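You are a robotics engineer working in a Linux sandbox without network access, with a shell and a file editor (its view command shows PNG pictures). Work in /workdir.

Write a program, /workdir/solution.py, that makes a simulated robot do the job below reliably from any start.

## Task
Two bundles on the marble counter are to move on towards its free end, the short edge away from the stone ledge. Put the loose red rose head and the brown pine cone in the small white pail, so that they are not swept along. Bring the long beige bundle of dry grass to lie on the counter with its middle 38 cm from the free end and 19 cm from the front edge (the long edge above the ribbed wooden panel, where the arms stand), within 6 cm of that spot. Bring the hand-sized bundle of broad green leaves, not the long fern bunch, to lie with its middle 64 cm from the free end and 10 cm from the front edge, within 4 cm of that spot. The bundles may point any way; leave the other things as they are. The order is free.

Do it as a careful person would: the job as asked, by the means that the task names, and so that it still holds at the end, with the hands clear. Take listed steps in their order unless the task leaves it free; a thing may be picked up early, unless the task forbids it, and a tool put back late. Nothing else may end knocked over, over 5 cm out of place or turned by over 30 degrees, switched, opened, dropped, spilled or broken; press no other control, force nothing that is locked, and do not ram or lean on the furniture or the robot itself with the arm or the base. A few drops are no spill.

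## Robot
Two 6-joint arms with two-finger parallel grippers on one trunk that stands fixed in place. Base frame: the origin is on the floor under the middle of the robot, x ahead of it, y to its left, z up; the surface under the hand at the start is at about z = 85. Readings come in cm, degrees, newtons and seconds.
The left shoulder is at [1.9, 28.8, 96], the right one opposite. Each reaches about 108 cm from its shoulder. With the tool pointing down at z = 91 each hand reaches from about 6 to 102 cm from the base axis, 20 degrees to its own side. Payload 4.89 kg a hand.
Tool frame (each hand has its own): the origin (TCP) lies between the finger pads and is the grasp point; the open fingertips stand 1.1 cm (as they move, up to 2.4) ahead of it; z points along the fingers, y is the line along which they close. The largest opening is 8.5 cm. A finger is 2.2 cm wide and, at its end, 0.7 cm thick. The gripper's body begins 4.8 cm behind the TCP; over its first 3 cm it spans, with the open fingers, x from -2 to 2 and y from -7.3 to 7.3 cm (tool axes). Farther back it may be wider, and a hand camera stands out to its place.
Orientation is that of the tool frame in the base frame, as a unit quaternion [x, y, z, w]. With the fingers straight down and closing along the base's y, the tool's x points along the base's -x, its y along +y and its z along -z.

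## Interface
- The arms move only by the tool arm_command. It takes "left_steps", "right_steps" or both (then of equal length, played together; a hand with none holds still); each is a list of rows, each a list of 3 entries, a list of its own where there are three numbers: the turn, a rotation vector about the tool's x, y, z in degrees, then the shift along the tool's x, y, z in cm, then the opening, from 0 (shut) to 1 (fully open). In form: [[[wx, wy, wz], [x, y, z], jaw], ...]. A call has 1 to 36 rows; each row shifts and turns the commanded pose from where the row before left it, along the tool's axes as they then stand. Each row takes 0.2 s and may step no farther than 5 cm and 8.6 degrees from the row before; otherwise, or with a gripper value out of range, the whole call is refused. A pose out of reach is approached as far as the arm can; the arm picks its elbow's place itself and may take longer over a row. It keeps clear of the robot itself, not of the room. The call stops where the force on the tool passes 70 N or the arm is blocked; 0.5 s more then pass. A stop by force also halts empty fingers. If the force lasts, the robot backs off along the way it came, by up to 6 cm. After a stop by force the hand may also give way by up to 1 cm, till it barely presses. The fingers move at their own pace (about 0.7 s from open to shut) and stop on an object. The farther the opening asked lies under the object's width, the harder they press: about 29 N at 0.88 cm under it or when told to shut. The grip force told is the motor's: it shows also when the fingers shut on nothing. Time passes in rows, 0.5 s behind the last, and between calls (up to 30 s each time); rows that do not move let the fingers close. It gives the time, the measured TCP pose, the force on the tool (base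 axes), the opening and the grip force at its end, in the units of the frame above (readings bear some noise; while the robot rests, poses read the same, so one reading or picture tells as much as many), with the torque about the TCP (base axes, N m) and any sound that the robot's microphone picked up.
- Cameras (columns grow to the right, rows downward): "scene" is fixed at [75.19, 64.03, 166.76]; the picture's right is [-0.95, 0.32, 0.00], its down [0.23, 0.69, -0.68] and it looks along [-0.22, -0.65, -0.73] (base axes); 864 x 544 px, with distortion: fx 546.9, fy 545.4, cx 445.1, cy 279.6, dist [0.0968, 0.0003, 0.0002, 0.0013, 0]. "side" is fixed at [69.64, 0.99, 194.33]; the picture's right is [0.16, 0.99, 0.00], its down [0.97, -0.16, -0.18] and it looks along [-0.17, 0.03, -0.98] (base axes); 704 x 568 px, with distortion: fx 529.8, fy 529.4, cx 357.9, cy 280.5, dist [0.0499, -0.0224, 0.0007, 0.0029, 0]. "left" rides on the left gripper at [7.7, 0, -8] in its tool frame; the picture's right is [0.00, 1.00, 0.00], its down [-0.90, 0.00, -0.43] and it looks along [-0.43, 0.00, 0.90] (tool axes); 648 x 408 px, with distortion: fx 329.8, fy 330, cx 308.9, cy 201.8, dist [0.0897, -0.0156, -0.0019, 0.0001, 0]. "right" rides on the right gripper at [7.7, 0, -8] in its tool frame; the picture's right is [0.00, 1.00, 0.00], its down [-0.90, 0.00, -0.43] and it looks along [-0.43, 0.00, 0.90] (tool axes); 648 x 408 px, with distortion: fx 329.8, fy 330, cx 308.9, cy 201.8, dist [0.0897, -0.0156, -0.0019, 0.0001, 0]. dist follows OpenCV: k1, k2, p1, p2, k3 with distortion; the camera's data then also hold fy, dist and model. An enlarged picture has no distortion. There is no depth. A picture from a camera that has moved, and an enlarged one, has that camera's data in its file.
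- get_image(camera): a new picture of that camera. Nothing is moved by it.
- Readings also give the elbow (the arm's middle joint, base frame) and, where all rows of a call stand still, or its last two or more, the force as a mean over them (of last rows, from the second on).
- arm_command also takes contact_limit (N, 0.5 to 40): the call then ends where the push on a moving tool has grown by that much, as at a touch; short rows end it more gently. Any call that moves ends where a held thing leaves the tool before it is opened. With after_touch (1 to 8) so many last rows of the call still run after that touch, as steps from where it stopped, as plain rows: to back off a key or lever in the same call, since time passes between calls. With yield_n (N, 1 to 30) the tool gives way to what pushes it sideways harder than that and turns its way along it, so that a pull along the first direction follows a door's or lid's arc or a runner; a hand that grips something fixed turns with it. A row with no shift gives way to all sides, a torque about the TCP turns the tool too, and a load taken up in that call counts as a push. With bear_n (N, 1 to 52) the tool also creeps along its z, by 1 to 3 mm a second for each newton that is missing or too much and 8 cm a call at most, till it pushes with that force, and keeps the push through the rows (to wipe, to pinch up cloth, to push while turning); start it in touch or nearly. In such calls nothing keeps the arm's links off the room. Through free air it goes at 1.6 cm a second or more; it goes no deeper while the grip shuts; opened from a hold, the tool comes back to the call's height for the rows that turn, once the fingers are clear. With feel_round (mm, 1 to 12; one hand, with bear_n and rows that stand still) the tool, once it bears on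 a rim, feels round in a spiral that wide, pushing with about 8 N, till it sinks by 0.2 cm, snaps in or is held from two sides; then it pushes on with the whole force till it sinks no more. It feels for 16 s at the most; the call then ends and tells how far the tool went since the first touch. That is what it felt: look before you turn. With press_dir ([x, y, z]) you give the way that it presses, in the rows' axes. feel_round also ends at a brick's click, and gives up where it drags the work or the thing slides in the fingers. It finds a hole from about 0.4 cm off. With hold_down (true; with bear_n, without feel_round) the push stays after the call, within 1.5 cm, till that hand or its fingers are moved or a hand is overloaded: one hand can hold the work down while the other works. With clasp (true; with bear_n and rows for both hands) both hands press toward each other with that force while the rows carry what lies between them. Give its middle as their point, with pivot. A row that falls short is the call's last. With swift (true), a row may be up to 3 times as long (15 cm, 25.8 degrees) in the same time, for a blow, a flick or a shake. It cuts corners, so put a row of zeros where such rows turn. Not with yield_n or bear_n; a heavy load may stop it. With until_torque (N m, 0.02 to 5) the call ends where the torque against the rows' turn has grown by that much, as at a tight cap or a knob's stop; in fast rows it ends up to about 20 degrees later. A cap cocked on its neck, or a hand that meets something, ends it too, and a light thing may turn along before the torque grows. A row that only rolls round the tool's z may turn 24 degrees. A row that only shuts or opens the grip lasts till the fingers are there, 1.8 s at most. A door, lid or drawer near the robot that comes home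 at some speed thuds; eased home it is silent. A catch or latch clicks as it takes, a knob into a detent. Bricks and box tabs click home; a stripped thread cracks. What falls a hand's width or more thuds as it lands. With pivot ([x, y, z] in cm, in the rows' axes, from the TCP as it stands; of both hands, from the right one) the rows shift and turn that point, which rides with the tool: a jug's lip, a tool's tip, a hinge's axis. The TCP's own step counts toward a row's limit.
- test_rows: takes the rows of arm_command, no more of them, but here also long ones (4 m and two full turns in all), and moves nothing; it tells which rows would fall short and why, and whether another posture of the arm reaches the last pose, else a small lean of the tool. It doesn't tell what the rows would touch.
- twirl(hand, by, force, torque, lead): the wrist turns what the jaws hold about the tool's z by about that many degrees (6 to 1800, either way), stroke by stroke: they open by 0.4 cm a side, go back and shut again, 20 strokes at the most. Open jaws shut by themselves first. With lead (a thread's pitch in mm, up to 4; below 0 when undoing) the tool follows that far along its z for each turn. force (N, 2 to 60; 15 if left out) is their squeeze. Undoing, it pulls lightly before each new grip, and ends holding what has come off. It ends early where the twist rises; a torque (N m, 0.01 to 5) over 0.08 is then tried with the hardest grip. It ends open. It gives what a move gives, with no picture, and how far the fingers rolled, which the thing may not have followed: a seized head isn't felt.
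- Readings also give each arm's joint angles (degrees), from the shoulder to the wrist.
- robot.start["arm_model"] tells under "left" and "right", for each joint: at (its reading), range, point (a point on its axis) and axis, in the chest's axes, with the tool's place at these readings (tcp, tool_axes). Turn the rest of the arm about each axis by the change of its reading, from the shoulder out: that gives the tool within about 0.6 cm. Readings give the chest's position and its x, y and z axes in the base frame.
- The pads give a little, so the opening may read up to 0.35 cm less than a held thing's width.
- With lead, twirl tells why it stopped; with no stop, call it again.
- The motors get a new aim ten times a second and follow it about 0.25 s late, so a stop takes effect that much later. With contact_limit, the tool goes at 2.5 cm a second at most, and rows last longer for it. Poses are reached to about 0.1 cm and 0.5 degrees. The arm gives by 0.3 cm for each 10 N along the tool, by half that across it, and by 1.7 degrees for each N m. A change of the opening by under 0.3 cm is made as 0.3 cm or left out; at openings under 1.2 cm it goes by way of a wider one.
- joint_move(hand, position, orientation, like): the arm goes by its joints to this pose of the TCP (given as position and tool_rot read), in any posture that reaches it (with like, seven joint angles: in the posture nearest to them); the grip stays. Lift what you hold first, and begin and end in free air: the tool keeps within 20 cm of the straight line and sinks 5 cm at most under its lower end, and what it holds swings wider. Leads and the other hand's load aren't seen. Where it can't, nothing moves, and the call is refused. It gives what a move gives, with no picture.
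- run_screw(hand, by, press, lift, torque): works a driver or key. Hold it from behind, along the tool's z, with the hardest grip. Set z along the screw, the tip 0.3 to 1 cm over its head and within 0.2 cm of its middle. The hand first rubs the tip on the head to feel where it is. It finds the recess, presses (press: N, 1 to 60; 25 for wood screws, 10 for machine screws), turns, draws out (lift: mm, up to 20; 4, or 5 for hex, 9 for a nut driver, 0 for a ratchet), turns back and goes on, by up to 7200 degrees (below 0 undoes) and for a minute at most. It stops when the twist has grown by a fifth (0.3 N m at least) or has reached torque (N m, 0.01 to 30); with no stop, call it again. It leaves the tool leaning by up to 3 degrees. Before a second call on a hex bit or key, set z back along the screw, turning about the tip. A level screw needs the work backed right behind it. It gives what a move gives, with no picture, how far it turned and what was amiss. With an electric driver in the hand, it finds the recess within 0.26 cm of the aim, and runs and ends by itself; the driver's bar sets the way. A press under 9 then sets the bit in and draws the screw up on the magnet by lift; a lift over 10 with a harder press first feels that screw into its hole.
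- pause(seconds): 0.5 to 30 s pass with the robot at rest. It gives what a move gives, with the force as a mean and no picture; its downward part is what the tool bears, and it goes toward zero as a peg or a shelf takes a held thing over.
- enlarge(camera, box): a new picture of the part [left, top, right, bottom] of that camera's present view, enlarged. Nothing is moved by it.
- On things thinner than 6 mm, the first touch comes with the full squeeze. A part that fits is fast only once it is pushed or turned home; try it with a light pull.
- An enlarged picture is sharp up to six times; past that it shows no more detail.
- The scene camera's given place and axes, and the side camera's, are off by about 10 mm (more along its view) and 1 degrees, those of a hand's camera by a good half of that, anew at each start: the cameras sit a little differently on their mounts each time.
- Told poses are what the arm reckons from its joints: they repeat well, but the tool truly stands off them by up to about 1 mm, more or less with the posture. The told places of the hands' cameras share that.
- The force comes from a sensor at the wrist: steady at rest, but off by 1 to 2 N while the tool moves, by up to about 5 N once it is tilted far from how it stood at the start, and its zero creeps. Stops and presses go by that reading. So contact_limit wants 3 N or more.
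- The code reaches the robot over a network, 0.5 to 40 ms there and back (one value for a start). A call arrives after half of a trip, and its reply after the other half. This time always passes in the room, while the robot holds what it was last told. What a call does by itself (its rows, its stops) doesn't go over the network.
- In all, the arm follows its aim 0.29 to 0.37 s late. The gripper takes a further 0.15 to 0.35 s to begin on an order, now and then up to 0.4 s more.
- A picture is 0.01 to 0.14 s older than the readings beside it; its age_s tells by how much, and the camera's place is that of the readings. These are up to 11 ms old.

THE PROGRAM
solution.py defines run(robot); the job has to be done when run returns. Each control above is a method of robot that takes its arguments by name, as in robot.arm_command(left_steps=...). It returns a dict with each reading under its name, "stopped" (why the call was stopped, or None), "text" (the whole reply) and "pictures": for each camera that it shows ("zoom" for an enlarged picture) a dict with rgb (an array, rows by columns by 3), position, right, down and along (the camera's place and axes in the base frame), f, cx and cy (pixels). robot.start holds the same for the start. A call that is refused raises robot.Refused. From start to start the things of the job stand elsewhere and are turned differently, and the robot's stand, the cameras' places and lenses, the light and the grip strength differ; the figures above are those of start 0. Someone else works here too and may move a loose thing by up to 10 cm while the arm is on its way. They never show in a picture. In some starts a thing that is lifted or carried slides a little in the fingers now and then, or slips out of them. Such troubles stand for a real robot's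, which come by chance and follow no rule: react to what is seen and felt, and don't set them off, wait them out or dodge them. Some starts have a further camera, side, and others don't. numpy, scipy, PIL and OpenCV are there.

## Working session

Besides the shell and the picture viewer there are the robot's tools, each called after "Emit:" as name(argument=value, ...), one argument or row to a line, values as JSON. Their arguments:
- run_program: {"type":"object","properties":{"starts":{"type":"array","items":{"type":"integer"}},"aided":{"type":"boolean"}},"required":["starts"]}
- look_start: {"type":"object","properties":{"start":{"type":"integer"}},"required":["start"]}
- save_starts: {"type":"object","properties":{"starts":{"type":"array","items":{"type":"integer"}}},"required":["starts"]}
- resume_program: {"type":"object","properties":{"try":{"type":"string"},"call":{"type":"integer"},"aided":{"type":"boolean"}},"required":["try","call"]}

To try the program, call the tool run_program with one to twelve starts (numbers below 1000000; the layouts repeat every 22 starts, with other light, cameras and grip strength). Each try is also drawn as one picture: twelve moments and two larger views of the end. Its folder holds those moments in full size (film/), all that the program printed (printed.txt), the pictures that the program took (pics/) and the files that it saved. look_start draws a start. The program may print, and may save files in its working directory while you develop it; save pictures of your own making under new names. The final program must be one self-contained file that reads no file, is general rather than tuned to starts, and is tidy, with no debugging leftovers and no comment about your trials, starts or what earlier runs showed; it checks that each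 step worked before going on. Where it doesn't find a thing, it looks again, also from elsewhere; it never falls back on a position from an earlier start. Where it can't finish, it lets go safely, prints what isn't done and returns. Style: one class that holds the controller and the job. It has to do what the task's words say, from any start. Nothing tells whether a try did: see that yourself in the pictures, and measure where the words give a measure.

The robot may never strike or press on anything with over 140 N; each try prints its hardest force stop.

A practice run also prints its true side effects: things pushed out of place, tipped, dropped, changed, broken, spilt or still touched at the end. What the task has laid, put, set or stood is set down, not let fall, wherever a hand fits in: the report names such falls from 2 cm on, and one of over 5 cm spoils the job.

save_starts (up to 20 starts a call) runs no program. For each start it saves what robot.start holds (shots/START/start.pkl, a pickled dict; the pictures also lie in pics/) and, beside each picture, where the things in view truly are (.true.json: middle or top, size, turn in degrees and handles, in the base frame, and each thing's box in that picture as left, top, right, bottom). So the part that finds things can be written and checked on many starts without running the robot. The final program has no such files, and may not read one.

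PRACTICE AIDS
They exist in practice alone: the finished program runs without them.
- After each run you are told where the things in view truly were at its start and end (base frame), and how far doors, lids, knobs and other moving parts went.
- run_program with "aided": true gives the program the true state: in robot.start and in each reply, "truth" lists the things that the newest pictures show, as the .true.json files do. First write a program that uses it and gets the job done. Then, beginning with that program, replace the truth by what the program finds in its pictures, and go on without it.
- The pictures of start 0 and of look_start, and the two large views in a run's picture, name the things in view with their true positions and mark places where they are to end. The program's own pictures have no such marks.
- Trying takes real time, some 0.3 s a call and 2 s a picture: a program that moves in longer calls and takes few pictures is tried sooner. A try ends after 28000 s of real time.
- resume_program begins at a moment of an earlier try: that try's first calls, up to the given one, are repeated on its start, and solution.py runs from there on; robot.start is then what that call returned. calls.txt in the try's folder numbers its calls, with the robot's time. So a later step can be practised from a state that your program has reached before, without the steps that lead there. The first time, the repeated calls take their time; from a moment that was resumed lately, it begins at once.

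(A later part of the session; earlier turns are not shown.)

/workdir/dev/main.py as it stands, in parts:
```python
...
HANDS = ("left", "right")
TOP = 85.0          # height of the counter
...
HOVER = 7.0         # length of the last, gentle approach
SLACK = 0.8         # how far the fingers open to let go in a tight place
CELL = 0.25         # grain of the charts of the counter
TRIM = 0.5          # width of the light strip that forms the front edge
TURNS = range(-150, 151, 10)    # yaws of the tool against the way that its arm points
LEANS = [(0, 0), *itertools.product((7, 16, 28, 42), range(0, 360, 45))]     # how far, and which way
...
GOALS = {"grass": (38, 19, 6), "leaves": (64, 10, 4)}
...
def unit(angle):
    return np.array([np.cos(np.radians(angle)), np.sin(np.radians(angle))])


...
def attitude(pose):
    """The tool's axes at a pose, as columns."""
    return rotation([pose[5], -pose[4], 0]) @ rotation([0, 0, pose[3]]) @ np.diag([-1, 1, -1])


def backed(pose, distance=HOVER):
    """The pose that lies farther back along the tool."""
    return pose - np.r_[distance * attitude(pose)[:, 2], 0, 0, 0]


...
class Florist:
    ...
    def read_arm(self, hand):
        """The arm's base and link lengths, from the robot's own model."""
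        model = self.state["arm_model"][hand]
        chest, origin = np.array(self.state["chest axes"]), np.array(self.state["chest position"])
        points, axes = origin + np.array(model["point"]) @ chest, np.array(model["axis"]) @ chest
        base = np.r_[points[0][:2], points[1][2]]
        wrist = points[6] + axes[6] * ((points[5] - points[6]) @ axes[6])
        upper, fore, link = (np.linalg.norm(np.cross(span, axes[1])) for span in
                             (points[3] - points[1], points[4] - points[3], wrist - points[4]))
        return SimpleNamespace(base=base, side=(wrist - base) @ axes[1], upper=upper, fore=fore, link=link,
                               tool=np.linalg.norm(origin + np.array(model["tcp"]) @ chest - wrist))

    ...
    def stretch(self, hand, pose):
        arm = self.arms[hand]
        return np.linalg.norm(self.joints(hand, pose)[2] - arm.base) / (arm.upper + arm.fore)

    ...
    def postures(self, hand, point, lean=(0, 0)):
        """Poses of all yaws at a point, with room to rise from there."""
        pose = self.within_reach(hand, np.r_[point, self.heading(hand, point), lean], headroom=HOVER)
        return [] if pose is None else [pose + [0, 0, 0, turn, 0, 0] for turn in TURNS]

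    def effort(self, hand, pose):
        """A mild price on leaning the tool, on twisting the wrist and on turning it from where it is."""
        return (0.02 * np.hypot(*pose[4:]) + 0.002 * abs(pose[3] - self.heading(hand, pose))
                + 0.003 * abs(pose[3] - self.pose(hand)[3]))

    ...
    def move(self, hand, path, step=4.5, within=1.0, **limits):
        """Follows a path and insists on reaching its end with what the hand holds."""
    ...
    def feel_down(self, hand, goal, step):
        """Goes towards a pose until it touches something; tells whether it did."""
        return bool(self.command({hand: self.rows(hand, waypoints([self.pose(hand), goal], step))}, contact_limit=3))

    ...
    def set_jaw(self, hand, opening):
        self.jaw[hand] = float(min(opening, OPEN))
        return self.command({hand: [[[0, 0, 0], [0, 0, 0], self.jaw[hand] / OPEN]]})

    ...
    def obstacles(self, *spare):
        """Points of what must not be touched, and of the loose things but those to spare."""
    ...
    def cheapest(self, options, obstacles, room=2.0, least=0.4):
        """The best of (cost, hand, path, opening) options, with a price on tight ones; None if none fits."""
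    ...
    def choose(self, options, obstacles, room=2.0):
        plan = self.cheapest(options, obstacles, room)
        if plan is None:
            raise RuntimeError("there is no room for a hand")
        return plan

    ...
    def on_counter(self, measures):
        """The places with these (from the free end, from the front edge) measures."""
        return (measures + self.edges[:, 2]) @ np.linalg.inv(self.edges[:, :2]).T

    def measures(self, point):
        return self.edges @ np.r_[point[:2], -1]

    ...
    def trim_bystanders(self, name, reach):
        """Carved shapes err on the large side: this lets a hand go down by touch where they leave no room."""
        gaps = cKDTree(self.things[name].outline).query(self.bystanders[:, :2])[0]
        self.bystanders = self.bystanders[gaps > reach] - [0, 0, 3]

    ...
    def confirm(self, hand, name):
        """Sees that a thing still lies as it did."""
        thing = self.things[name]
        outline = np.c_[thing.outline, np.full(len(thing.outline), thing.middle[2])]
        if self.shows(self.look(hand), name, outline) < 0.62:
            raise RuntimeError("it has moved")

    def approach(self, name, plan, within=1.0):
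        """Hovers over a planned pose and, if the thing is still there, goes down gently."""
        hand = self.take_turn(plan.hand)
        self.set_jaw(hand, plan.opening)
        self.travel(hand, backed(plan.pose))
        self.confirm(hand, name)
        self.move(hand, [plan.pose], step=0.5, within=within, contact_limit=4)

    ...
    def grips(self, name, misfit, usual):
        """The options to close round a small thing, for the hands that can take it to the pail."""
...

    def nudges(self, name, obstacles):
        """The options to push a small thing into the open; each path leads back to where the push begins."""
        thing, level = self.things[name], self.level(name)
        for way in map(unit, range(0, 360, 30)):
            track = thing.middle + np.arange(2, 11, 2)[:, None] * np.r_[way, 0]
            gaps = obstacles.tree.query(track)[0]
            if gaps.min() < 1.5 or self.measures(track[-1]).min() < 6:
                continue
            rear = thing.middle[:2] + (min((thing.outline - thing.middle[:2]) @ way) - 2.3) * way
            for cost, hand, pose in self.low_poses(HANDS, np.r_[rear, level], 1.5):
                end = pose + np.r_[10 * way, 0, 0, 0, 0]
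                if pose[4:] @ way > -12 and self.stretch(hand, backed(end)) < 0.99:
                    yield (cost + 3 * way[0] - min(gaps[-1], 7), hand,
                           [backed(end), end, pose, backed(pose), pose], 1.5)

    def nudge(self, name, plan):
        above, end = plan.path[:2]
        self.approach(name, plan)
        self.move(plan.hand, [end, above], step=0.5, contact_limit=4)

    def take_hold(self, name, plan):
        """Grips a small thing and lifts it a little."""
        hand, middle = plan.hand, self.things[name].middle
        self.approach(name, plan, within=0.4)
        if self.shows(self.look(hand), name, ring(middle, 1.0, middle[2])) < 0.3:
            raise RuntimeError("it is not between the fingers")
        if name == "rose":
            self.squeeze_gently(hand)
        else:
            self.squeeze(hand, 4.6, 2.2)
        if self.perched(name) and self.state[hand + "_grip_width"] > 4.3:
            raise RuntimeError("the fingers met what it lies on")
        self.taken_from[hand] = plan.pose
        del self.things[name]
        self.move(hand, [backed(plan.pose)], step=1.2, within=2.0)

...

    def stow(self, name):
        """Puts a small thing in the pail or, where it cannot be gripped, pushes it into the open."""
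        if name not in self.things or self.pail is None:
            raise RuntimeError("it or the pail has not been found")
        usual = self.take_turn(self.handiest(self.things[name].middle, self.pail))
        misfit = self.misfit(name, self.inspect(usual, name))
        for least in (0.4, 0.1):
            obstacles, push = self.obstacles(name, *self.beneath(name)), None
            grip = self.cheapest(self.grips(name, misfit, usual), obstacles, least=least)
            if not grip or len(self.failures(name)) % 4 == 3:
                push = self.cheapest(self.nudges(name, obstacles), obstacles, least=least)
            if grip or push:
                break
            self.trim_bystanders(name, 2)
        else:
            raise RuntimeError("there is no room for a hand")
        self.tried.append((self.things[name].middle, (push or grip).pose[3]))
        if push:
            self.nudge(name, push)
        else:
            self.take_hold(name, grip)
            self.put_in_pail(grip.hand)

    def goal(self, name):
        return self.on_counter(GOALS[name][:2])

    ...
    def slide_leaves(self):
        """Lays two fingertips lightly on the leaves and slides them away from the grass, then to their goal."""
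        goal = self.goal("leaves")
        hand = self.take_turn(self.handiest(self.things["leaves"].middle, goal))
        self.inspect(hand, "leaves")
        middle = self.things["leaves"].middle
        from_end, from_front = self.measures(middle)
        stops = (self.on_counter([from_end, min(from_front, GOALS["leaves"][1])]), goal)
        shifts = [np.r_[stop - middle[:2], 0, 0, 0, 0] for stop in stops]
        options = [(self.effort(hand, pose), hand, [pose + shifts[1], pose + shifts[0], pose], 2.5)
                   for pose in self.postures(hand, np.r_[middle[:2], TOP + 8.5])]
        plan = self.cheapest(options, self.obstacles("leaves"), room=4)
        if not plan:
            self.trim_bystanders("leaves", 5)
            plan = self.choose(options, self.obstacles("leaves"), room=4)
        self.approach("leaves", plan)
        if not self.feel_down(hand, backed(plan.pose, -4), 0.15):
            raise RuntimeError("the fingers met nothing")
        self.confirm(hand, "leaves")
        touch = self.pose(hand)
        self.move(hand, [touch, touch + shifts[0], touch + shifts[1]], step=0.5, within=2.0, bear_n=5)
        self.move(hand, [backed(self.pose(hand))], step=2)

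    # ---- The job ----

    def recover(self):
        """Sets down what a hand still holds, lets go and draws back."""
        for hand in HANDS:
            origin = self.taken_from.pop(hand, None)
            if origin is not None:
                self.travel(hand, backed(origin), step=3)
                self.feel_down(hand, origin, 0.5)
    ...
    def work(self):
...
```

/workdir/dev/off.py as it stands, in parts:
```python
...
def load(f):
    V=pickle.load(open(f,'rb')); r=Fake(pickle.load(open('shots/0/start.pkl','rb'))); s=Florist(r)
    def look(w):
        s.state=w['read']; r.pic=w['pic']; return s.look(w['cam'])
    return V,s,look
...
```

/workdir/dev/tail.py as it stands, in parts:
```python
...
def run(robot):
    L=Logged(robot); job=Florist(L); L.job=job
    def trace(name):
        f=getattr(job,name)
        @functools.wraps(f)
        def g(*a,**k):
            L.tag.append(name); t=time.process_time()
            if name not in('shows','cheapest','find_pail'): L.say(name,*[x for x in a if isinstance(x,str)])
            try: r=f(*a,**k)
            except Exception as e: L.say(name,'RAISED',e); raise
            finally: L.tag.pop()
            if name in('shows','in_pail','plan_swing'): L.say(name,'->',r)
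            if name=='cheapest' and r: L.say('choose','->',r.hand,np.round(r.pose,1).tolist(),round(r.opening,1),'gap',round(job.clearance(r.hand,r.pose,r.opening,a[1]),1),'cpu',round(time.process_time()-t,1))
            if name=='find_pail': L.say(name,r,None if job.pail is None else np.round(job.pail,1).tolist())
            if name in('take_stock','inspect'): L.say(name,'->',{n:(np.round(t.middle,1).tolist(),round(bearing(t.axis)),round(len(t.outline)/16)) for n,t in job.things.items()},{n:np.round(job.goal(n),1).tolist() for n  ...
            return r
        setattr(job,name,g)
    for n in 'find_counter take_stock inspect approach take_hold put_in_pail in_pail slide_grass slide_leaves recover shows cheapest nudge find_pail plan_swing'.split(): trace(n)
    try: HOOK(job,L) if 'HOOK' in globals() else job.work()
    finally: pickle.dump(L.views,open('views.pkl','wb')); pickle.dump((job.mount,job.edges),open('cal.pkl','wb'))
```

View /workdir/dev/t.png

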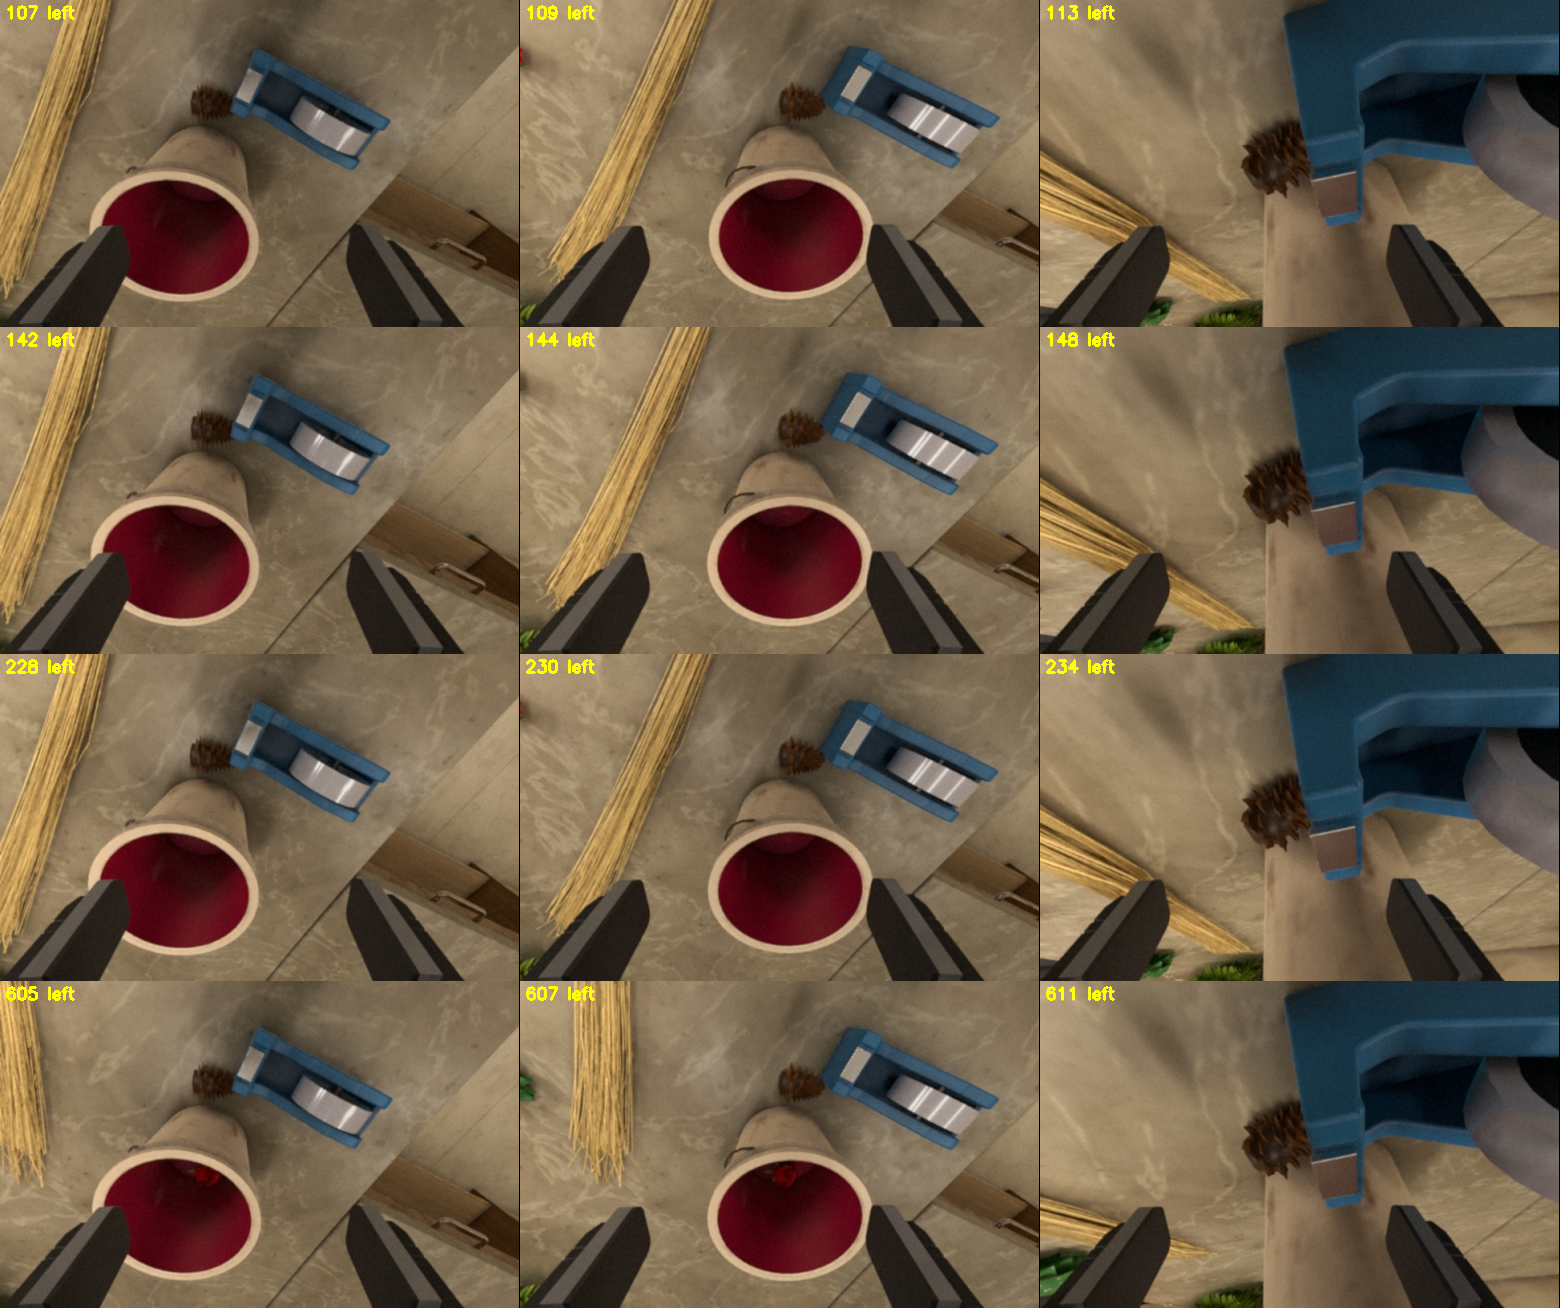

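```bash
cd /workdir; python - <<'E'
s=open('dev/main.py').read()
old=s[s.index("    def nudges(self, name, obstacles):"):s.index("    def take_hold(")]
new='''    def drags(self, name, obstacles):
        """The options to draw a small thing into the open, with a fingertip on either side of its top."""
        middle = self.things[name].middle
        poses = [(hand, backed(pose, 2.3)) for hand, (size, way) in itertools.product(HANDS, LEANS)
                 for pose in self.postures(hand, middle + [0, 0, 1.3], size * unit(way))[::2]]
        for way in map(unit, range(0, 360, 30)):
            track = middle + np.linspace(2, DRAG, 4)[:, None] * np.r_[way, 0]
            gaps = obstacles.tree.query(track)[0]
            if gaps.min() < 1.5 or self.measures(track[-1]).min() < 6:
                continue
            for hand, pose in poses:
                end = pose + np.r_[DRAG * way, 0, 0, 0, 0]
                if self.stretch(hand, backed(end)) < 0.99:
                    cost = self.effort(hand, pose) + 5 * abs(attitude(pose)[2, 1]) + 3 * way[0] - min(gaps[-1], 7)
                    yield cost, hand, [end, pose, pose + [0, 0, 2.2, 0, 0, 0]], STRADDLE

    def drag(self, name, plan):
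        """Lays two fingertips lightly on a thing and draws it along the planned path, from its last pose to its first."""
        hand = plan.hand
        self.approach(name, plan)
        if not self.feel_down(hand, plan.pose - [0, 0, 4, 0, 0, 0], 0.15):
            raise RuntimeError("the fingers met nothing")
        self.confirm(hand, name)
        touch = self.pose(hand)
        path = [touch + np.r_[(stop - plan.pose)[:2], 0, 0, 0, 0] for stop in plan.path[-2::-1]]
        self.move(hand, path, step=0.5, within=2.0, bear_n=5, press_dir=(-attitude(touch)[2]).tolist())
        self.move(hand, [backed(self.pose(hand))], step=2)

'''
s=s.replace(old,new)
old=s[s.index("        middle = self.things[\"leaves\"].middle\n        from_end"):s.index("    # ---- The job ----")]
new='''        middle = self.things["leaves"].middle
        from_end, from_front = self.measures(middle)
        stops = (goal, self.on_counter([from_end, min(from_front, GOALS["leaves"][1])]), middle[:2])
        options = [(self.effort(hand, pose), hand, [np.r_[stop, pose[2:]] for stop in stops], STRADDLE)
                   for pose in self.postures(hand, np.r_[middle[:2], TOP + 8.5])]
        plan = self.cheapest(options, self.obstacles("leaves"), room=4)
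        if not plan:
            self.trim_bystanders("leaves", 5)
            plan = self.choose(options, self.obstacles("leaves"), room=4)
        self.drag("leaves", plan)

'''
s=s.replace(old,new)
s=s.replace('"""Lays two fingertips lightly on the leaves and slides them away from the grass, then to their goal."""','"""Draws the leaves forwards, away from the grass, and then to their goal."""')
s=s.replace('''SLACK = 0.8         # how far the fingers open to let go in a tight place
''','''SLACK = 0.8         # how far the fingers open to let go in a tight place
STRADDLE = 2.5      # opening of fingers that rest on a thing to draw it along
DRAG = 7.0          # how far a small thing is drawn out of a tight place
''')
old=s[s.index("    def stow(self, name):"):s.index("    def goal(self, name):")]
new=old.replace("pushes it into the open","draws it into the open").replace("self.nudges(","self.drags(").replace("self.nudge(","self.drag(").replace("push","pull")
s=s.replace(old,new)
open('dev/main.py','w').write(s)
print(new)
E
sed -i 's/cheapest nudge find_pail/cheapest drag find_pail/' dev/tail.py
python - <<'E'
import pickle
d=pickle.load(open('/workdir/shots/0/start.pkl','rb'))
import json
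open('/workdir/dev/shim.py','w').write('\n\n_MODEL='+repr(json.loads(json.dumps(d['arm_model'],default=lambda a:a.tolist())))+'''
_run=run
def run(robot):
    robot.start.setdefault('arm_model',_MODEL)
    _run(robot)
''')
E
sed -n 72,84p runs/031_start162/calls.txt; head -3 runs/031_start162/calls.txt; cat dev/main.py dev/tail.py dev/shim.py > solution.py
```

```text
    def stow(self, name):
        """Puts a small thing in the pail or, where it cannot be gripped, draws it into the open."""
        if name not in self.things or self.pail is None:
            raise RuntimeError("it or the pail has not been found")
        usual = self.take_turn(self.handiest(self.things[name].middle, self.pail))
        misfit = self.misfit(name, self.inspect(usual, name))
        for least in (0.4, 0.1):
            obstacles, pull = self.obstacles(name, *self.beneath(name)), None
            grip = self.cheapest(self.grips(name, misfit, usual), obstacles, least=least)
            if not grip or len(self.failures(name)) % 4 == 3:
                pull = self.cheapest(self.drags(name, obstacles), obstacles, least=least)
            if grip or pull:
                break
            self.trim_bystanders(name, 2)
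        else:
            raise RuntimeError("there is no room for a hand")
        self.tried.append((self.things[name].middle, (pull or grip).pose[3]))
        if pull:
            self.drag(name, pull)
        else:
            self.take_hold(name, grip)
            self.put_in_pail(grip.hand)


72 101.0 s arm_command
73 102.6 s arm_command
74 102.6 s get_image
75 102.7 s get_image
76 104.2 s arm_command
77 104.2 s get_image
78 104.3 s get_image
79 107.1 s arm_command
80 107.1 s get_image
81 107.1 s get_image
82 109.9 s arm_command
83 109.9 s get_image
84 110.0 s get_image
1 1.7 s arm_command
2 1.7 s get_image
3 1.8 s get_image
```

Emit:
resume_program(
  try="031_start162",
  call=82,
  aided=true,
)

```text
start 162: the program ran to its end; ended at 428 s after 214 calls; force stops 0; side effects: none; picture: runs/032_start162/film.png
truly, at the start (base frame, cm): rose head middle [48.3, 2.7, 86.7], turned 125.0 degrees; dye pail middle [80.6, 4.6, 92.5], turned -37.0 degrees; pine cone middle [80.1, -12.1, 87.8], turned -80.0 degrees; dry grass bundle middle [62.0, 3.0, 87.7], turned 0.0 degrees; marble counter top [49.0, 10.0, 85.0], turned -90.0 degrees; bundle of washed leaves middle [45.4, -22.7, 86.7], turned 0.0 degrees; fern bunch middle [52.0, -43.2, 89.4], turned -90.0 degrees; rose petal middle [36.5, -46.3, 85.1], turned 110.0 degrees
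truly, at the end (base frame, cm): rose head middle [80.8, 1.4, 87.1], turned 119.0 degrees; dye pail middle [80.6, 4.6, 92.5], turned -37.0 degrees; pine cone middle [81.2, 6.9, 86.8], turned 43.0 degrees; dry grass bundle middle [53.3, 22.4, 87.7], turned 16.0 degrees; marble counter top [49.0, 10.0, 85.0], turned -90.0 degrees; bundle of washed leaves middle [45.2, -3.2, 86.7], turned 0.0 degrees; fern bunch middle [52.0, -43.2, 89.4], turned -90.0 degrees; rose petal middle [36.5, -46.3, 85.1], turned 110.0 degrees; rose petal middle [62.2, 60.2, 85.2], turned -100.0 degrees
truly, parts that move: blue tape dispenser roll turns from 0 (shut) to 360 (open) degrees: -0 at the start, -0 to -0 on the way, -0 at the end; blue small tape dispenser roll turns from 0 (shut) to 360 (open) degrees: -0 at the start, -0 to -0 on the way, -0 at the end
Done.
```

```bash
cd /workdir; awk '/^inspect left cone/{p=1} /^put_in_pail/{exit} p' runs/032_start162/log.txt | grep -v "n9 \|n10 \| view [0-9]* right" | cut -c1-190 | head -48
```

```text
inspect left cone
choose -> left [80.6, 16.4, 111.2, -41.7, 0.0, 0.0] 8.5 gap 28.2 cpu 0.0
  #17 t133 l n5 [80.6, 16.4, 111.2, -41.4, -0.0, -0.1] ask8.50 w8.51 g0.0 F[-0.3, -0.3, -0.4] J6 -32.3 
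  #18 view 10 left
choose -> left [75.3, 10.4, 111.2, -41.7, 0.0, 0.0] 8.5 gap 29.4 cpu 0.0
  #19 t134 l n2 [75.2, 10.4, 111.2, -41.8, -0.0, -0.1] ask8.50 w8.51 g0.0 F[-0.1, -0.3, 0.0] J6 -27.5 
  #20 view 11 left
inspect -> {'cone': ([78.0, 13.3, 86.8], -155, 33), 'rose': ([48.2, 3.0, 86.7], 81, 8), 'grass': ([62.2, 3.2, 87.3], 85, 315), 'leaves': ([45.2, -22.8, 86.7], -159, 75)} 
choose -> left [80.8, 4.5, 99.5, -37.4, 1.9, -0.6] 4.8 gap 1.2 cpu 0.2
choose -> right [80.8, 4.5, 99.5, 23.1, 9.2, 3.9] 4.8 gap 1.1 cpu 0.2
choose -> right [77.2, 13.9, 92.4, -61.0, 22.7, -15.4] 2.5 gap 1.0 cpu 3.9
drag cone
approach cone
  #21 t150 l n12 [40.0, 45.0, 120.0, -0.1, 0.2, -0.2] ask8.50 w8.51 g0.1 F[-0.3, -0.1, 0.0] J6 -28.4 
  #22 t151 r n1 [40.1, -35.0, 119.9, 0.1, 0.1, 0.1] ask2.50 w2.48 g0.1 F[0.4, 0.3, -0.1] J6 -11.4 
  #23 t156 r n17 [74.4, 15.8, 98.6, -60.8, 22.9, -15.4] ask2.50 w2.48 g0.1 F[1.2, -0.4, 0.7] J6 97.2 
shows -> 0.9375995
  #25 t159 r n15 [77.2, 13.8, 92.3, -60.9, 22.7, -15.7] ask2.50 w2.48 g0.1 F[0.8, -0.1, 1.1] J6 94.9 
  #26 t161 r n27 [77.2, 13.8, 91.8, -60.8, 22.9, -15.4] ask2.50 w2.48 g0.0 F[1.2, 0.2, 1.6] J6 94.9 stopped in row 7 (right hand): the force on the tool changed by as much as was asked; the 
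shows -> 0.7998537
  #28 t165 r n15 [71.2, 17.4, 90.4, -60.9, 22.5, -15.1] ask2.50 w2.48 g0.0 F[1.2, -0.5, 0.6] J6 99.6 
  #29 t166 r n4 [68.5, 19.1, 96.7, -60.9, 22.5, -15.1] ask2.50 w2.48 g0.1 F[0.9, -0.2, 0.4] J6 101.9 
in_pail cone
  #30 t170 r n15 [39.8, -34.9, 120.1, -0.2, 0.2, -0.0] ask2.50 w2.48 g0.0 F[0.1, 0.5, -0.1] J6 -10.7 
  #31 t172 r n1 [39.8, -34.8, 120.1, -0.2, 0.1, -0.1] ask8.50 w8.48 g0.1 F[0.4, 0.7, 0.1] J6 -10.6 
choose -> left [79.2, 6.6, 111.9, 112.6, 3.8, -1.2] 8.5 gap 29.6 cpu 0.0
  #32 t176 l n16 [79.2, 6.6, 111.9, 112.5, 3.8, -1.1] ask8.50 w8.51 g0.0 F[0.0, -0.1, -0.5] J6 128.8 
  #33 view 14 left
find_pail True [80.8, 4.5, 100.0]
in_pail -> False
take_stock
  #34 t180 l n16 [39.9, 44.9, 119.9, 0.1, 0.1, -0.1] ask8.50 w8.51 g0.1 F[-0.3, -0.6, -0.1] J6 -28.1 
  #35 t182 l n5 [38.0, 25.1, 128.1, 0.2, -0.0, 0.1] ask8.50 w8.51 g0.1 F[-0.4, 0.3, 0.0] J6 6.4 
  #35 t182 r n5 [38.0, -20.0, 128.0, 0.2, 0.0, -0.1] ask8.50 w8.48 g0.0 F[0.3, 0.3, 0.4] J6 14.2 
  #36 view 15 left
  #38 t184 l n4 [52.0, 33.9, 126.0, -0.3, -6.2, 0.0] ask8.50 w8.51 g0.1 F[-0.1, 0.1, 0.3] J6 -6.6 
  #38 t184 r n4 [52.0, -12.1, 126.1, -0.0, -5.8, 0.1] ask8.50 w8.48 g0.1 F[0.6, 0.3, 0.0] J6 18.0 
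  #39 view 17 left
  #42 view 19 left
  #45 view 21 left
  #48 view 23 left
find_pail True [80.8, 4.5, 100.0]
take_stock -> {'cone': ([76.3, 14.9, 87.2], -163, 20), 'rose': ([48.1, 3.0, 86.7], 80, 9), 'grass': ([62.2, 3.2, 87.3], 85, 313), 'leaves': ([45.2, -22.7, 86.7], -159, 75)} {'grass': [54.0, 
  #50 t197 r n6 [40.0, -35.0, 120.0, 0.1, 0.1, 0.5] ask8.50 w8.48 g0.1 F[0.3, 0.3, 0.4] J6 -11.4 
inspect left cone
choose -> left [79.8, 16.8, 111.2, -60.9, 0.0, 0.0] 8.5 gap 28.6 cpu 0.0
  #51 t199 l n5 [79.8, 16.8, 111.2, -60.6, -0.2, -0.0] ask8.50 w8.51 g0.1 F[-0.5, -0.4, 0.2] J6 -51.7 
  #52 view 25 left
```

```bash
cd /workdir; cat > dev/bench3.py <<'E'

TRIES=14
def HOOK(job,L):
    rng=np.random.default_rng(int(abs(L.start['left_position'][0])*1000+abs(L.start['left_position'][1])*37))
    script={n:['drag','drop','drag','drop','drag'] for n in ('cone','rose')}
    stow=job.stow; carry=job.carry_low; grips=job.grips; drag=job.drag; cur={}
    N={'cone':'pine cone','rose':'rose head'}
    def stow2(name):
        cur['n']=name
        if 'was' in cur:
            was,way,txt=cur.pop('was'); d=np.subtract(L.truth[N[name]]['centre'],was)
            print(f"   {name} z{was[2]-85:.1f} {txt}: along {d[:2]@way:.1f} across {d[0]*way[1]-d[1]*way[0]:.1f}")
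        return stow(name)
    stow2.__name__='stow'
    def grips2(name,*a): return [] if script[name][:1]==['drag'] else grips(name,*a)
    def drag2(name,plan):
        if script[name][:1]==['drag']: script[name].pop(0)
        way=(plan.path[0]-plan.pose)[:2]/DRAG
        cur['was']=(L.truth[N[name]]['centre'],way,f"lean {np.hypot(*plan.pose[4:]):.0f} y.way {abs(attitude(plan.pose)[:2,1]@way):.1f} axis.way {abs(job.things[name].axis@way):.1f}")
        drag(name,plan)
    def carry2(hand,release):
        carry(hand,release); n=cur['n']
        if script[n][:1]==['drop']:
            script[n].pop(0); p=job.pose(hand); p[2]=rng.uniform(95,102); job.move(hand,[p],step=3.5)
            job.taken_from.pop(hand); job.set_jaw(hand,job.state[hand+'_grip_width']+1.5)
            raise RuntimeError(f'drop')
    job.stow=stow2; job.carry_low=carry2; job.move_bundles=lambda:None; job.grips=grips2; job.drag=drag2
    job.work()
E
cat dev/main.py dev/tail.py dev/bench3.py > solution.py; python -c "import ast;ast.parse(open('solution.py').read())"
```

```text
(no output)
```

Emit:
run_program(
  starts=[140,143,158],
  aided=true,
)

```text
start 140: the program ran to its end; ended at 1502 s after 1076 calls; force stops 0; side effects: pine cone on the floor; picture: runs/033_start140/film.png
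truly, at the start (base frame, cm): rose head middle [48.3, 2.7, 86.7], turned 125.0 degrees; dye pail middle [80.6, 4.6, 92.5], turned -37.0 degrees; pine cone middle [80.1, -12.1, 87.8], turned -80.0 degrees; dry grass bundle middle [62.0, 3.0, 87.7], turned 0.0 degrees; marble counter top [49.0, 10.0, 85.0], turned -90.0 degrees; bundle of washed leaves middle [45.4, -22.7, 86.7], turned 0.0 degrees; fern bunch middle [52.0, -43.2, 89.4], turned -90.0 degrees
truly, at the end (base frame, cm): rose head middle [80.1, 5.4, 86.6], turned 123.0 degrees; dye pail middle [80.6, 4.6, 92.5], turned -37.0 degrees; pine cone middle [1.8, -89.8, 1.4], turned 79.0 degrees; dry grass bundle middle [62.0, 3.0, 87.7], turned 0.0 degrees; marble counter top [49.0, 10.0, 85.0], turned -90.0 degrees; bundle of washed leaves middle [45.4, -22.7, 86.7], turned 0.0 degrees; fern bunch middle [52.0, -43.2, 89.4], turned -90.0 degrees; rose petal middle [36.6, -46.3, 85.1], turned 110.0 degrees; rose petal middle [62.2, 60.3, 85.2], turned -100.0 degrees
truly, parts that move: blue tape dispenser roll turns from 0 (shut) to 360 (open) degrees: -0 at the start, -0 to -0 on the way, -0 at the end; blue small tape dispenser roll turns from 0 (shut) to 360 (open) degrees: -0 at the start, -0 to -0 on the way, -0 at the end
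n something outside); the commanded pose is now the measured one
stow cone: the right hand stopped short: stopped in row 3 (right hand): the arm was blocked; the commanded pose is now the measured one
stow cone: the right hand stopped short: stopped in row 3 (right hand): the arm was blocked; the commanded pose is now the measured one
   cone z-83.6 lean 0 y.way 1.0 axis.way 0.5: along 0.0 across -0.0
stow cone: the right hand stopped short: stopped in row 3 (right hand): the arm was blocked (forearm on something outside); the commanded pose is now the measured one
stow cone: the right hand stopped short: stopped in row 2 (right hand): the arm was blocked (forearm on something outside); the commanded pose is now the measured one
stow cone: the right hand stopped short: stopped in row 3 (right hand): the arm was blocked (forearm on something outside); the commanded pose is now the measured one
stow cone: the right hand stopped short: stopped in row 3 (right hand): the arm was blocked (forearm on something outside); the commanded pose is now the measured one
   cone z-83.6 lean 0 y.way 1.0 axis.way 0.5: along 0.0 across -0.0
stow cone: the right hand stopped short: stopped in row 3 (right hand): the arm was blocked (forearm on something outside); the commanded pose is now the measured one
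stow cone: the right hand stopped short: stopped in row 2 (right hand): the arm was blocked (forearm on something outside); the commanded pose is now the measured one
stow cone: the right hand stopped short: stopped in row 3 (right hand): the arm was blocked (forearm on something outside); the commanded pose is now the measured one
stow cone: the right hand stopped short: stopped in row 3 (right hand): the arm was blocked (forearm on something outside); the commanded pose is now the measured one
   cone z-83.6 lean 0 y.way 1.0 axis.way 0.5: along 0.0 across -0.0
stow cone: the right hand stopped short: stopped in row 2 (right hand): the arm was blocked (forearm on something outside); the commanded pose is now the measured one
stow cone: the right hand stopped short: stopped in row 3 (right hand): the arm was blocked (forearm on something outside); the commanded pose is now the measured one
stow cone: the right hand stopped short: stopped in row 2 (right hand): the arm was blocked (forearm on something outside); the commanded pose is now the measured one
Not done: the cone is not in the pail; the bundle of grass is not at its place; the bundle of leaves is not at its place.

start 143: the program ran to its end; ended at 494 s after 330 calls; force stops 0; side effects: none; picture: runs/033_start143/film.png
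truly, at the start (base frame, cm): rose head middle [54.6, -15.2, 86.7], turned 158.0 degrees; dye pail middle [87.7, -25.7, 92.5], turned 90.0 degrees; pine cone middle [82.1, -7.5, 87.8], turned 144.0 degrees; dry grass bundle middle [67.0, -2.0, 87.7], turned 0.0 degrees; marble counter top [54.0, 5.0, 85.0], turned -90.0 degrees; bundle of washed leaves middle [50.4, -27.7, 86.7], turned 0.0 degrees
truly, at the end (base frame, cm): rose head middle [54.1, -15.6, 86.7], turned 163.0 degrees; dye pail middle [87.7, -25.7, 92.5], turned 90.0 degrees; pine cone middle [88.4, -22.6, 86.8], turned 122.0 degrees; dry grass bundle middle [67.7, -3.2, 87.7], turned 0.0 degrees; marble counter top [54.0, 5.0, 85.0], turned -90.0 degrees; bundle of washed leaves middle [50.4, -27.7, 86.7], turned 0.0 degrees; rose petal middle [41.6, -51.3, 85.1], turned 110.0 degrees; fern bunch middle [56.6, -49.2, 89.4], turned -89.0 degrees
truly, parts that move: blue tape dispenser roll turns from 0 (shut) to 360 (open) degrees: -0 at the start, -0 to -0 on the way, -0 at the end; blue small tape dispenser roll turns from 0 (shut) to 360 (open) degrees: -0 at the start, -0 to -0 on the way, -0 at the end
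stow cone: the fingers met nothing
   cone z2.8 lean 0 y.way 0.9 axis.way 0.5: along -9.8 across 0.0
stow cone: drop
   cone z1.4 lean 0 y.way 0.6 axis.way 1.0: along 6.8 across 0.1
stow cone: drop
   cone z3.3 lean 16 y.way 0.9 axis.way 0.3: along 4.2 across -0.1
stow cone: it slipped in the fingers
stow cone: it slipped in the fingers
Not done: the bundle of grass is not at its place; the bundle of leaves is not at its place.

start 158: the program ran to its end; ended at 805 s after 571 calls; force stops 0; side effects: none; picture: runs/033_start158/film.png
truly, at the start (base frame, cm): rose head middle [45.1, 8.3, 86.7], turned -100.0 degrees; dye pail middle [81.4, -10.8, 92.5], turned 6.0 degrees; pine cone middle [77.1, 6.1, 87.8], turned 155.0 degrees; dry grass bundle middle [57.0, 3.0, 87.7], turned 0.0 degrees; marble counter top [44.0, 10.0, 85.0], turned -90.0 degrees; bundle of washed leaves middle [42.9, -20.7, 86.7], turned 97.0 degrees
truly, at the end (base frame, cm): rose head middle [82.6, -13.7, 87.1], turned 174.0 degrees; dye pail middle [81.5, -10.8, 92.5], turned 6.0 degrees; pine cone middle [78.5, -11.7, 86.8], turned -171.0 degrees; dry grass bundle middle [57.0, 3.0, 87.7], turned 0.0 degrees; marble counter top [44.0, 10.0, 85.0], turned -90.0 degrees; bundle of washed leaves middle [42.9, -20.7, 86.7], turned 97.0 degrees; fern bunch middle [47.0, -43.2, 89.4], turned -90.0 degrees; rose petal middle [31.6, -46.3, 85.1], turned 110.0 degrees; rose petal middle [57.2, 60.3, 85.2], turned -100.0 degrees
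truly, parts that move: blue tape dispenser roll turns from 0 (shut) to 360 (open) degrees: -0 at the start, -0 to -0 on the way, -0 at the end; blue small tape dispenser roll turns from 0 (shut) to 360 (open) degrees: -0 at the start, -0 to -0 on the way, -0 at the end
   cone z2.8 lean 0 y.way 0.1 axis.way 0.4: along 31.9 across 25.5
stow cone: drop
stow cone: the left hand stopped short: None
   cone z1.4 lean 0 y.way 1.0 axis.way 0.9: along 0.0 across -0.0
stow cone: drop
stow cone: the left hand stopped short: None
   cone z1.4 lean 0 y.way 0.2 axis.way 0.7: along 0.0 across 0.0
   rose z1.7 lean 0 y.way 0.3 axis.way 0.9: along 1.0 across 0.2
stow rose: drop
   rose z1.2 lean 0 y.way 0.8 axis.way 0.8: along 4.1 across 1.0
stow rose: drop
   rose z1.5 lean 28 y.way 1.0 axis.way 0.6: along 6.6 across 0.7
Not done: the bundle of grass is not at its place; the bundle of leaves is not at its place.
```

```bash
cd /workdir; echo == 140; awk '/^drag cone/{p=1} p' runs/033_start140/log.txt | grep -v " view " | cut -c1-170 | head -12; echo == 158; awk '/^drag cone/{p=1;n=0} p{print; if(++n>11)p=0}' runs/033_start158/log.txt | grep -v " view " | cut -c1-170; echo == 143; tail -14 runs/033_start143/log.txt | cut -c1-150
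```

```text
== 140
drag cone
approach cone
  #21 t30 r n1 [81.0, -16.2, 111.2, 12.1, 0.2, 0.0] ask2.50 w2.49 g0.0 F[0.3, -0.2, 0.2] J6 -2.8 
  #22 t31 r n3 [80.1, -12.3, 99.5, 2.3, -0.2, -0.0] ask2.50 w2.49 g0.0 F[-0.2, 0.0, -0.1] J6 9.9 
shows -> 0.94044775
  #24 t35 r n15 [80.4, -12.2, 92.4, 2.3, 0.6, 0.1] ask2.50 w2.49 g0.1 F[-0.1, -0.5, 0.6] J6 9.8 
  #25 t37 r n27 [80.3, -12.3, 91.2, 2.3, 0.6, 0.1] ask2.50 w2.55 g0.9 F[-0.3, 0.6, 0.1] J6 9.8 stopped in row 10 (right hand): the force on the tool changed by as much as
shows -> 0.93395436
  #27 t41 r n16 [73.4, -12.3, 90.4, 2.3, 0.6, 0.1] ask2.50 w2.69 g18.8 F[3.3, -0.3, 6.1] J6 11.0 
  #28 t43 r n4 [73.2, -12.2, 97.2, 2.3, 0.1, -0.2] ask2.50 w2.69 g18.6 F[0.0, 0.1, -0.2] J6 11.2 
in_pail cone
  #29 t45 r n11 [40.0, -35.1, 119.8, -0.2, 0.0, 0.5] ask2.50 w2.69 g18.8 F[0.0, 0.1, -0.7] J6 -11.4 
== 158
drag cone
approach cone
  #21 t35 r n17 [40.1, -34.9, 120.0, 0.0, 0.1, -0.1] ask8.50 w8.51 g0.1 F[-0.2, 0.5, 0.4] J6 -10.8 
  #22 t37 l n1 [40.0, 44.9, 120.0, 0.1, 0.1, -0.3] ask2.50 w2.45 g0.0 F[0.1, 0.3, -0.4] J6 -28.2 
  #23 t41 l n13 [77.0, 6.1, 99.0, -7.3, 0.1, 0.2] ask2.50 w2.48 g0.0 F[-0.5, 0.2, -0.4] J6 9.9 
shows -> 0.9327739
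  #25 t45 l n14 [77.0, 6.0, 92.1, -7.3, 0.1, 0.2] ask2.50 w2.45 g0.1 F[-0.6, -0.2, 0.3] J6 10.0 
  #26 t48 l n26 [77.0, 6.0, 90.7, -7.3, 0.0, 0.2] ask2.50 w2.56 g2.1 F[-0.5, -0.1, -0.1] J6 10.0 stopped in row 12 (left hand): the force on the tool changed by as much a
shows -> 0.94386995
  #28 t52 l n16 [70.0, 5.9, 90.3, -6.9, -0.1, -0.2] ask2.50 w2.68 g17.6 F[1.9, 0.6, 4.5] J6 12.0 
drag cone
approach cone
  #99 t155 r n9 [39.9, -34.9, 119.9, -0.2, 0.3, 0.3] ask8.50 w8.51 g0.0 F[-0.8, 0.2, 0.4] J6 -11.0 
  #100 t156 l n1 [40.0, 45.0, 120.0, -0.1, 0.3, -0.0] ask2.50 w2.56 g0.1 F[0.5, -0.8, -0.5] J6 -28.3 
  #101 t160 l n14 [65.5, -5.3, 99.9, 1.8, -0.2, 0.3] ask2.50 w2.56 g0.2 F[-0.7, 0.3, -0.7] J6 30.2 
shows -> 0.94069916
  #103 t164 l n14 [65.5, -5.4, 93.1, 1.4, 0.3, 0.1] ask2.50 w2.56 g0.1 F[0.0, -0.2, 0.1] J6 29.9 
  #104 t167 l n27 [65.5, -5.4, 91.2, 1.4, 0.3, 0.1] ask2.50 w2.56 g0.0 F[-0.5, -0.4, 0.7] J6 29.9 stopped in row 14 (left hand): the force on the tool changed by as much 
shows -> 0.91974133
  #106 t171 l n16 [65.5, -12.4, 88.4, 1.4, 0.3, 0.1] ask2.50 w2.56 g0.1 F[-0.3, 0.6, 0.1] J6 34.4 
drag cone
approach cone
  #178 t273 r n11 [40.0, -35.0, 120.3, -0.0, -0.3, 0.3] ask8.50 w8.51 g0.1 F[-0.3, -0.8, 1.3] J6 -11.1 
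  #179 t275 l n1 [40.0, 45.0, 120.0, -0.1, -0.0, -0.2] ask2.50 w2.45 g0.0 F[0.2, -0.4, -0.7] J6 -28.4 
  #180 t278 l n13 [72.8, 3.1, 99.2, -10.2, 0.0, 0.5] ask2.50 w2.45 g0.1 F[-0.5, 0.2, 0.6] J6 10.2 
shows -> 0.9311806
  #182 t282 l n14 [72.7, 3.2, 92.2, -10.1, -0.1, -0.2] ask2.50 w2.45 g0.1 F[0.1, 0.2, 0.3] J6 10.0 
  #183 t284 l n27 [72.8, 3.2, 91.2, -10.1, -0.0, -0.3] ask2.50 w2.45 g0.1 F[-1.5, 0.5, 4.0] J6 10.0 stopped in row 10 (left hand): the force on the tool changed by as muc
shows -> 0.95358944
  #185 t288 l n16 [65.8, 3.3, 88.4, -10.1, -0.0, -0.2] ask2.50 w2.45 g0.1 F[0.3, 0.1, 0.6] J6 11.9 
== 143
  #323 view 123 left
shows -> 0.94940424
  #324 t478 l n16 [47.3, -15.2, 88.4, -9.5, 0.3, -0.3] ask2.50 w2.56 g0.1 F[-1.2, -0.2, 0.6] J6 33.7 
  #325 t480 l n4 [47.2, -15.2, 95.4, -9.5, 0.3, -0.4] ask2.50 w2.56 g0.0 F[-0.9, 0.0, 0.4] J6 33.7 
in_pail rose
  #326 t484 l n15 [40.0, 45.0, 120.0, 0.0, -0.2, -0.2] ask2.50 w2.56 g0.0 F[-1.0, -0.1, -0.4] J6 -28.3 
  #327 t486 l n1 [40.0, 45.0, 120.0, 0.0, -0.2, -0.1] ask8.50 w8.53 g0.1 F[-0.9, -0.3, -0.4] J6 -28.1 
choose -> right [85.3, -24.5, 111.9, 131.8, 4.0, 0.1] 8.5 gap 18.8 cpu 0.0
  #328 t490 r n18 [85.2, -24.5, 111.8, 131.8, 4.0, 0.3] ask8.50 w8.53 g0.1 F[-0.9, -0.4, 0.5] J6 -128.8 
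  #329 view 124 right
find_pail True [87.7, -25.8, 100.0]
in_pail -> True
recover
  #330 t494 r n18 [40.1, -35.0, 120.0, 0.1, 0.1, -0.2] ask8.50 w8.53 g0.0 F[-0.9, -0.6, 0.1] J6 -11.0 
```

```bash
cd /workdir; grep -n "RAISED\|^inspect\|take_stock ->" runs/033_start140/log.txt | cut -c1-200 | head -24; grep -n -B6 -m1 "blocked" runs/033_start140/log.txt | cut -c1-220
```

```text
24:take_stock -> {'cone': ([80.1, -12.2, 87.2], -173, 20), 'rose': ([48.2, 3.0, 86.7], 86, 8), 'grass': ([62.3, 3.3, 87.3], 85, 319), 'leaves': ([45.4, -22.8, 86.7], -159, 74)} {'grass': [54.0, 22.9],
26:inspect right cone
33:inspect -> {'cone': ([80.2, -12.3, 86.6], -168, 34), 'rose': ([48.2, 3.0, 86.7], 86, 8), 'grass': ([62.3, 3.3, 87.3], 85, 319), 'leaves': ([45.4, -22.8, 86.7], -159, 74)} 
78:take_stock -> {'cone': ([37.5, -54.3, 87.2], -147, 20), 'rose': ([48.1, 3.0, 86.7], 88, 8), 'grass': ([62.3, 3.2, 87.3], 85, 320), 'leaves': ([45.4, -22.8, 86.7], -159, 74)} {'grass': [54.0, 22.9],
80:inspect right cone
87:inspect -> {'cone': ([37.0, -55.1, 87.5], -150, 28), 'rose': ([48.1, 3.0, 86.7], 88, 8), 'grass': ([62.3, 3.2, 87.3], 85, 320), 'leaves': ([45.4, -22.8, 86.7], -159, 74)} 
95:approach RAISED the right hand stopped short: stopped in row 2 (right hand): the arm was blocked (forearm on something outside); the commanded pose is now the measured one
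96:take_hold RAISED the right hand stopped short: stopped in row 2 (right hand): the arm was blocked (forearm on something outside); the commanded pose is now the measured one
128:take_stock -> {'cone': ([37.5, -54.3, 87.2], -147, 20), 'rose': ([48.2, 3.0, 86.7], 88, 8), 'grass': ([62.3, 3.2, 87.3], 85, 319), 'leaves': ([45.4, -22.8, 86.7], -160, 74)} {'grass': [54.0, 22.9]
130:inspect right cone
137:inspect -> {'cone': ([37.1, -55.2, 86.7], -149, 29), 'rose': ([48.2, 3.0, 86.7], 88, 8), 'grass': ([62.3, 3.2, 87.3], 85, 319), 'leaves': ([45.4, -22.8, 86.7], -160, 74)} 
145:approach RAISED the right hand stopped short: stopped in row 3 (right hand): the arm was blocked (forearm on something outside); the commanded pose is now the measured one
146:take_hold RAISED the right hand stopped short: stopped in row 3 (right hand): the arm was blocked (forearm on something outside); the commanded pose is now the measured one
178:take_stock -> {'cone': ([37.6, -54.3, 87.2], -148, 20), 'rose': ([48.2, 3.1, 86.7], 81, 8), 'grass': ([62.3, 3.3, 87.3], 85, 318), 'leaves': ([45.4, -22.8, 86.7], -160, 74)} {'grass': [54.0, 22.9]
180:inspect right cone
187:inspect -> {'cone': ([37.1, -55.1, 87.4], -151, 27), 'rose': ([48.2, 3.1, 86.7], 81, 8), 'grass': ([62.3, 3.3, 87.3], 85, 318), 'leaves': ([45.4, -22.8, 86.7], -160, 74)} 
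195:approach RAISED the right hand stopped short: stopped in row 3 (right hand): the arm was blocked (forearm on something outside); the commanded pose is now the measured one
196:take_hold RAISED the right hand stopped short: stopped in row 3 (right hand): the arm was blocked (forearm on something outside); the commanded pose is now the measured one
228:take_stock -> {'cone': ([37.5, -54.3, 87.2], -147, 20), 'rose': ([48.2, 3.0, 86.7], 83, 8), 'grass': ([62.3, 3.2, 87.3], 85, 318), 'leaves': ([45.4, -22.9, 86.7], -160, 74)} {'grass': [54.0, 22.9]
230:inspect right cone
237:inspect -> {'cone': ([36.8, -55.0, 88.4], -148, 26), 'rose': ([48.2, 3.0, 86.7], 83, 8), 'grass': ([62.3, 3.2, 87.3], 85, 318), 'leaves': ([45.4, -22.9, 86.7], -160, 74)} 
246:approach RAISED the right hand stopped short: stopped in row 3 (right hand): the arm was blocked (forearm on something outside); the commanded pose is now the measured one
247:drag RAISED the right hand stopped short: stopped in row 3 (right hand): the arm was blocked (forearm on something outside); the commanded pose is now the measured one
280:take_stock -> {'cone': ([37.4, -54.3, 87.2], -148, 20), 'rose': ([48.2, 3.0, 86.7], 87, 8), 'grass': ([62.3, 3.2, 87.3], 85, 318), 'leaves': ([45.4, -22.8, 86.7], -160, 73)} {'grass': [54.0, 22.9]
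88-choose -> left [80.8, 4.7, 99.5, -7.3, 1.9, -0.6] 4.8 gap 1.3 cpu 0.3
89-choose -> right [80.8, 4.7, 99.5, 23.2, 9.2, 3.9] 4.8 gap 1.1 cpu 0.3
90-choose -> right [37.0, -55.1, 87.6, 23.7, 0.0, 0.0] 8.5 gap 1.8 cpu 2.6
91-take_hold cone
92-approach cone
93-  #54 t81 r n1 [35.3, -57.6, 111.3, -34.4, -0.2, -0.2] ask8.50 w8.51 g0.1 F[-0.6, 0.1, -0.2] J6 -17.1 
94:  #55 t82 r n8 [35.4, -57.6, 111.0, -32.6, 0.1, -0.4] ask8.50 w8.51 g0.0 F[0.0, -0.1, -0.3] J6 -18.8 stopped in row 2 (right hand): the arm was blocked (forearm on something outside); the commanded pose is now the mea
```

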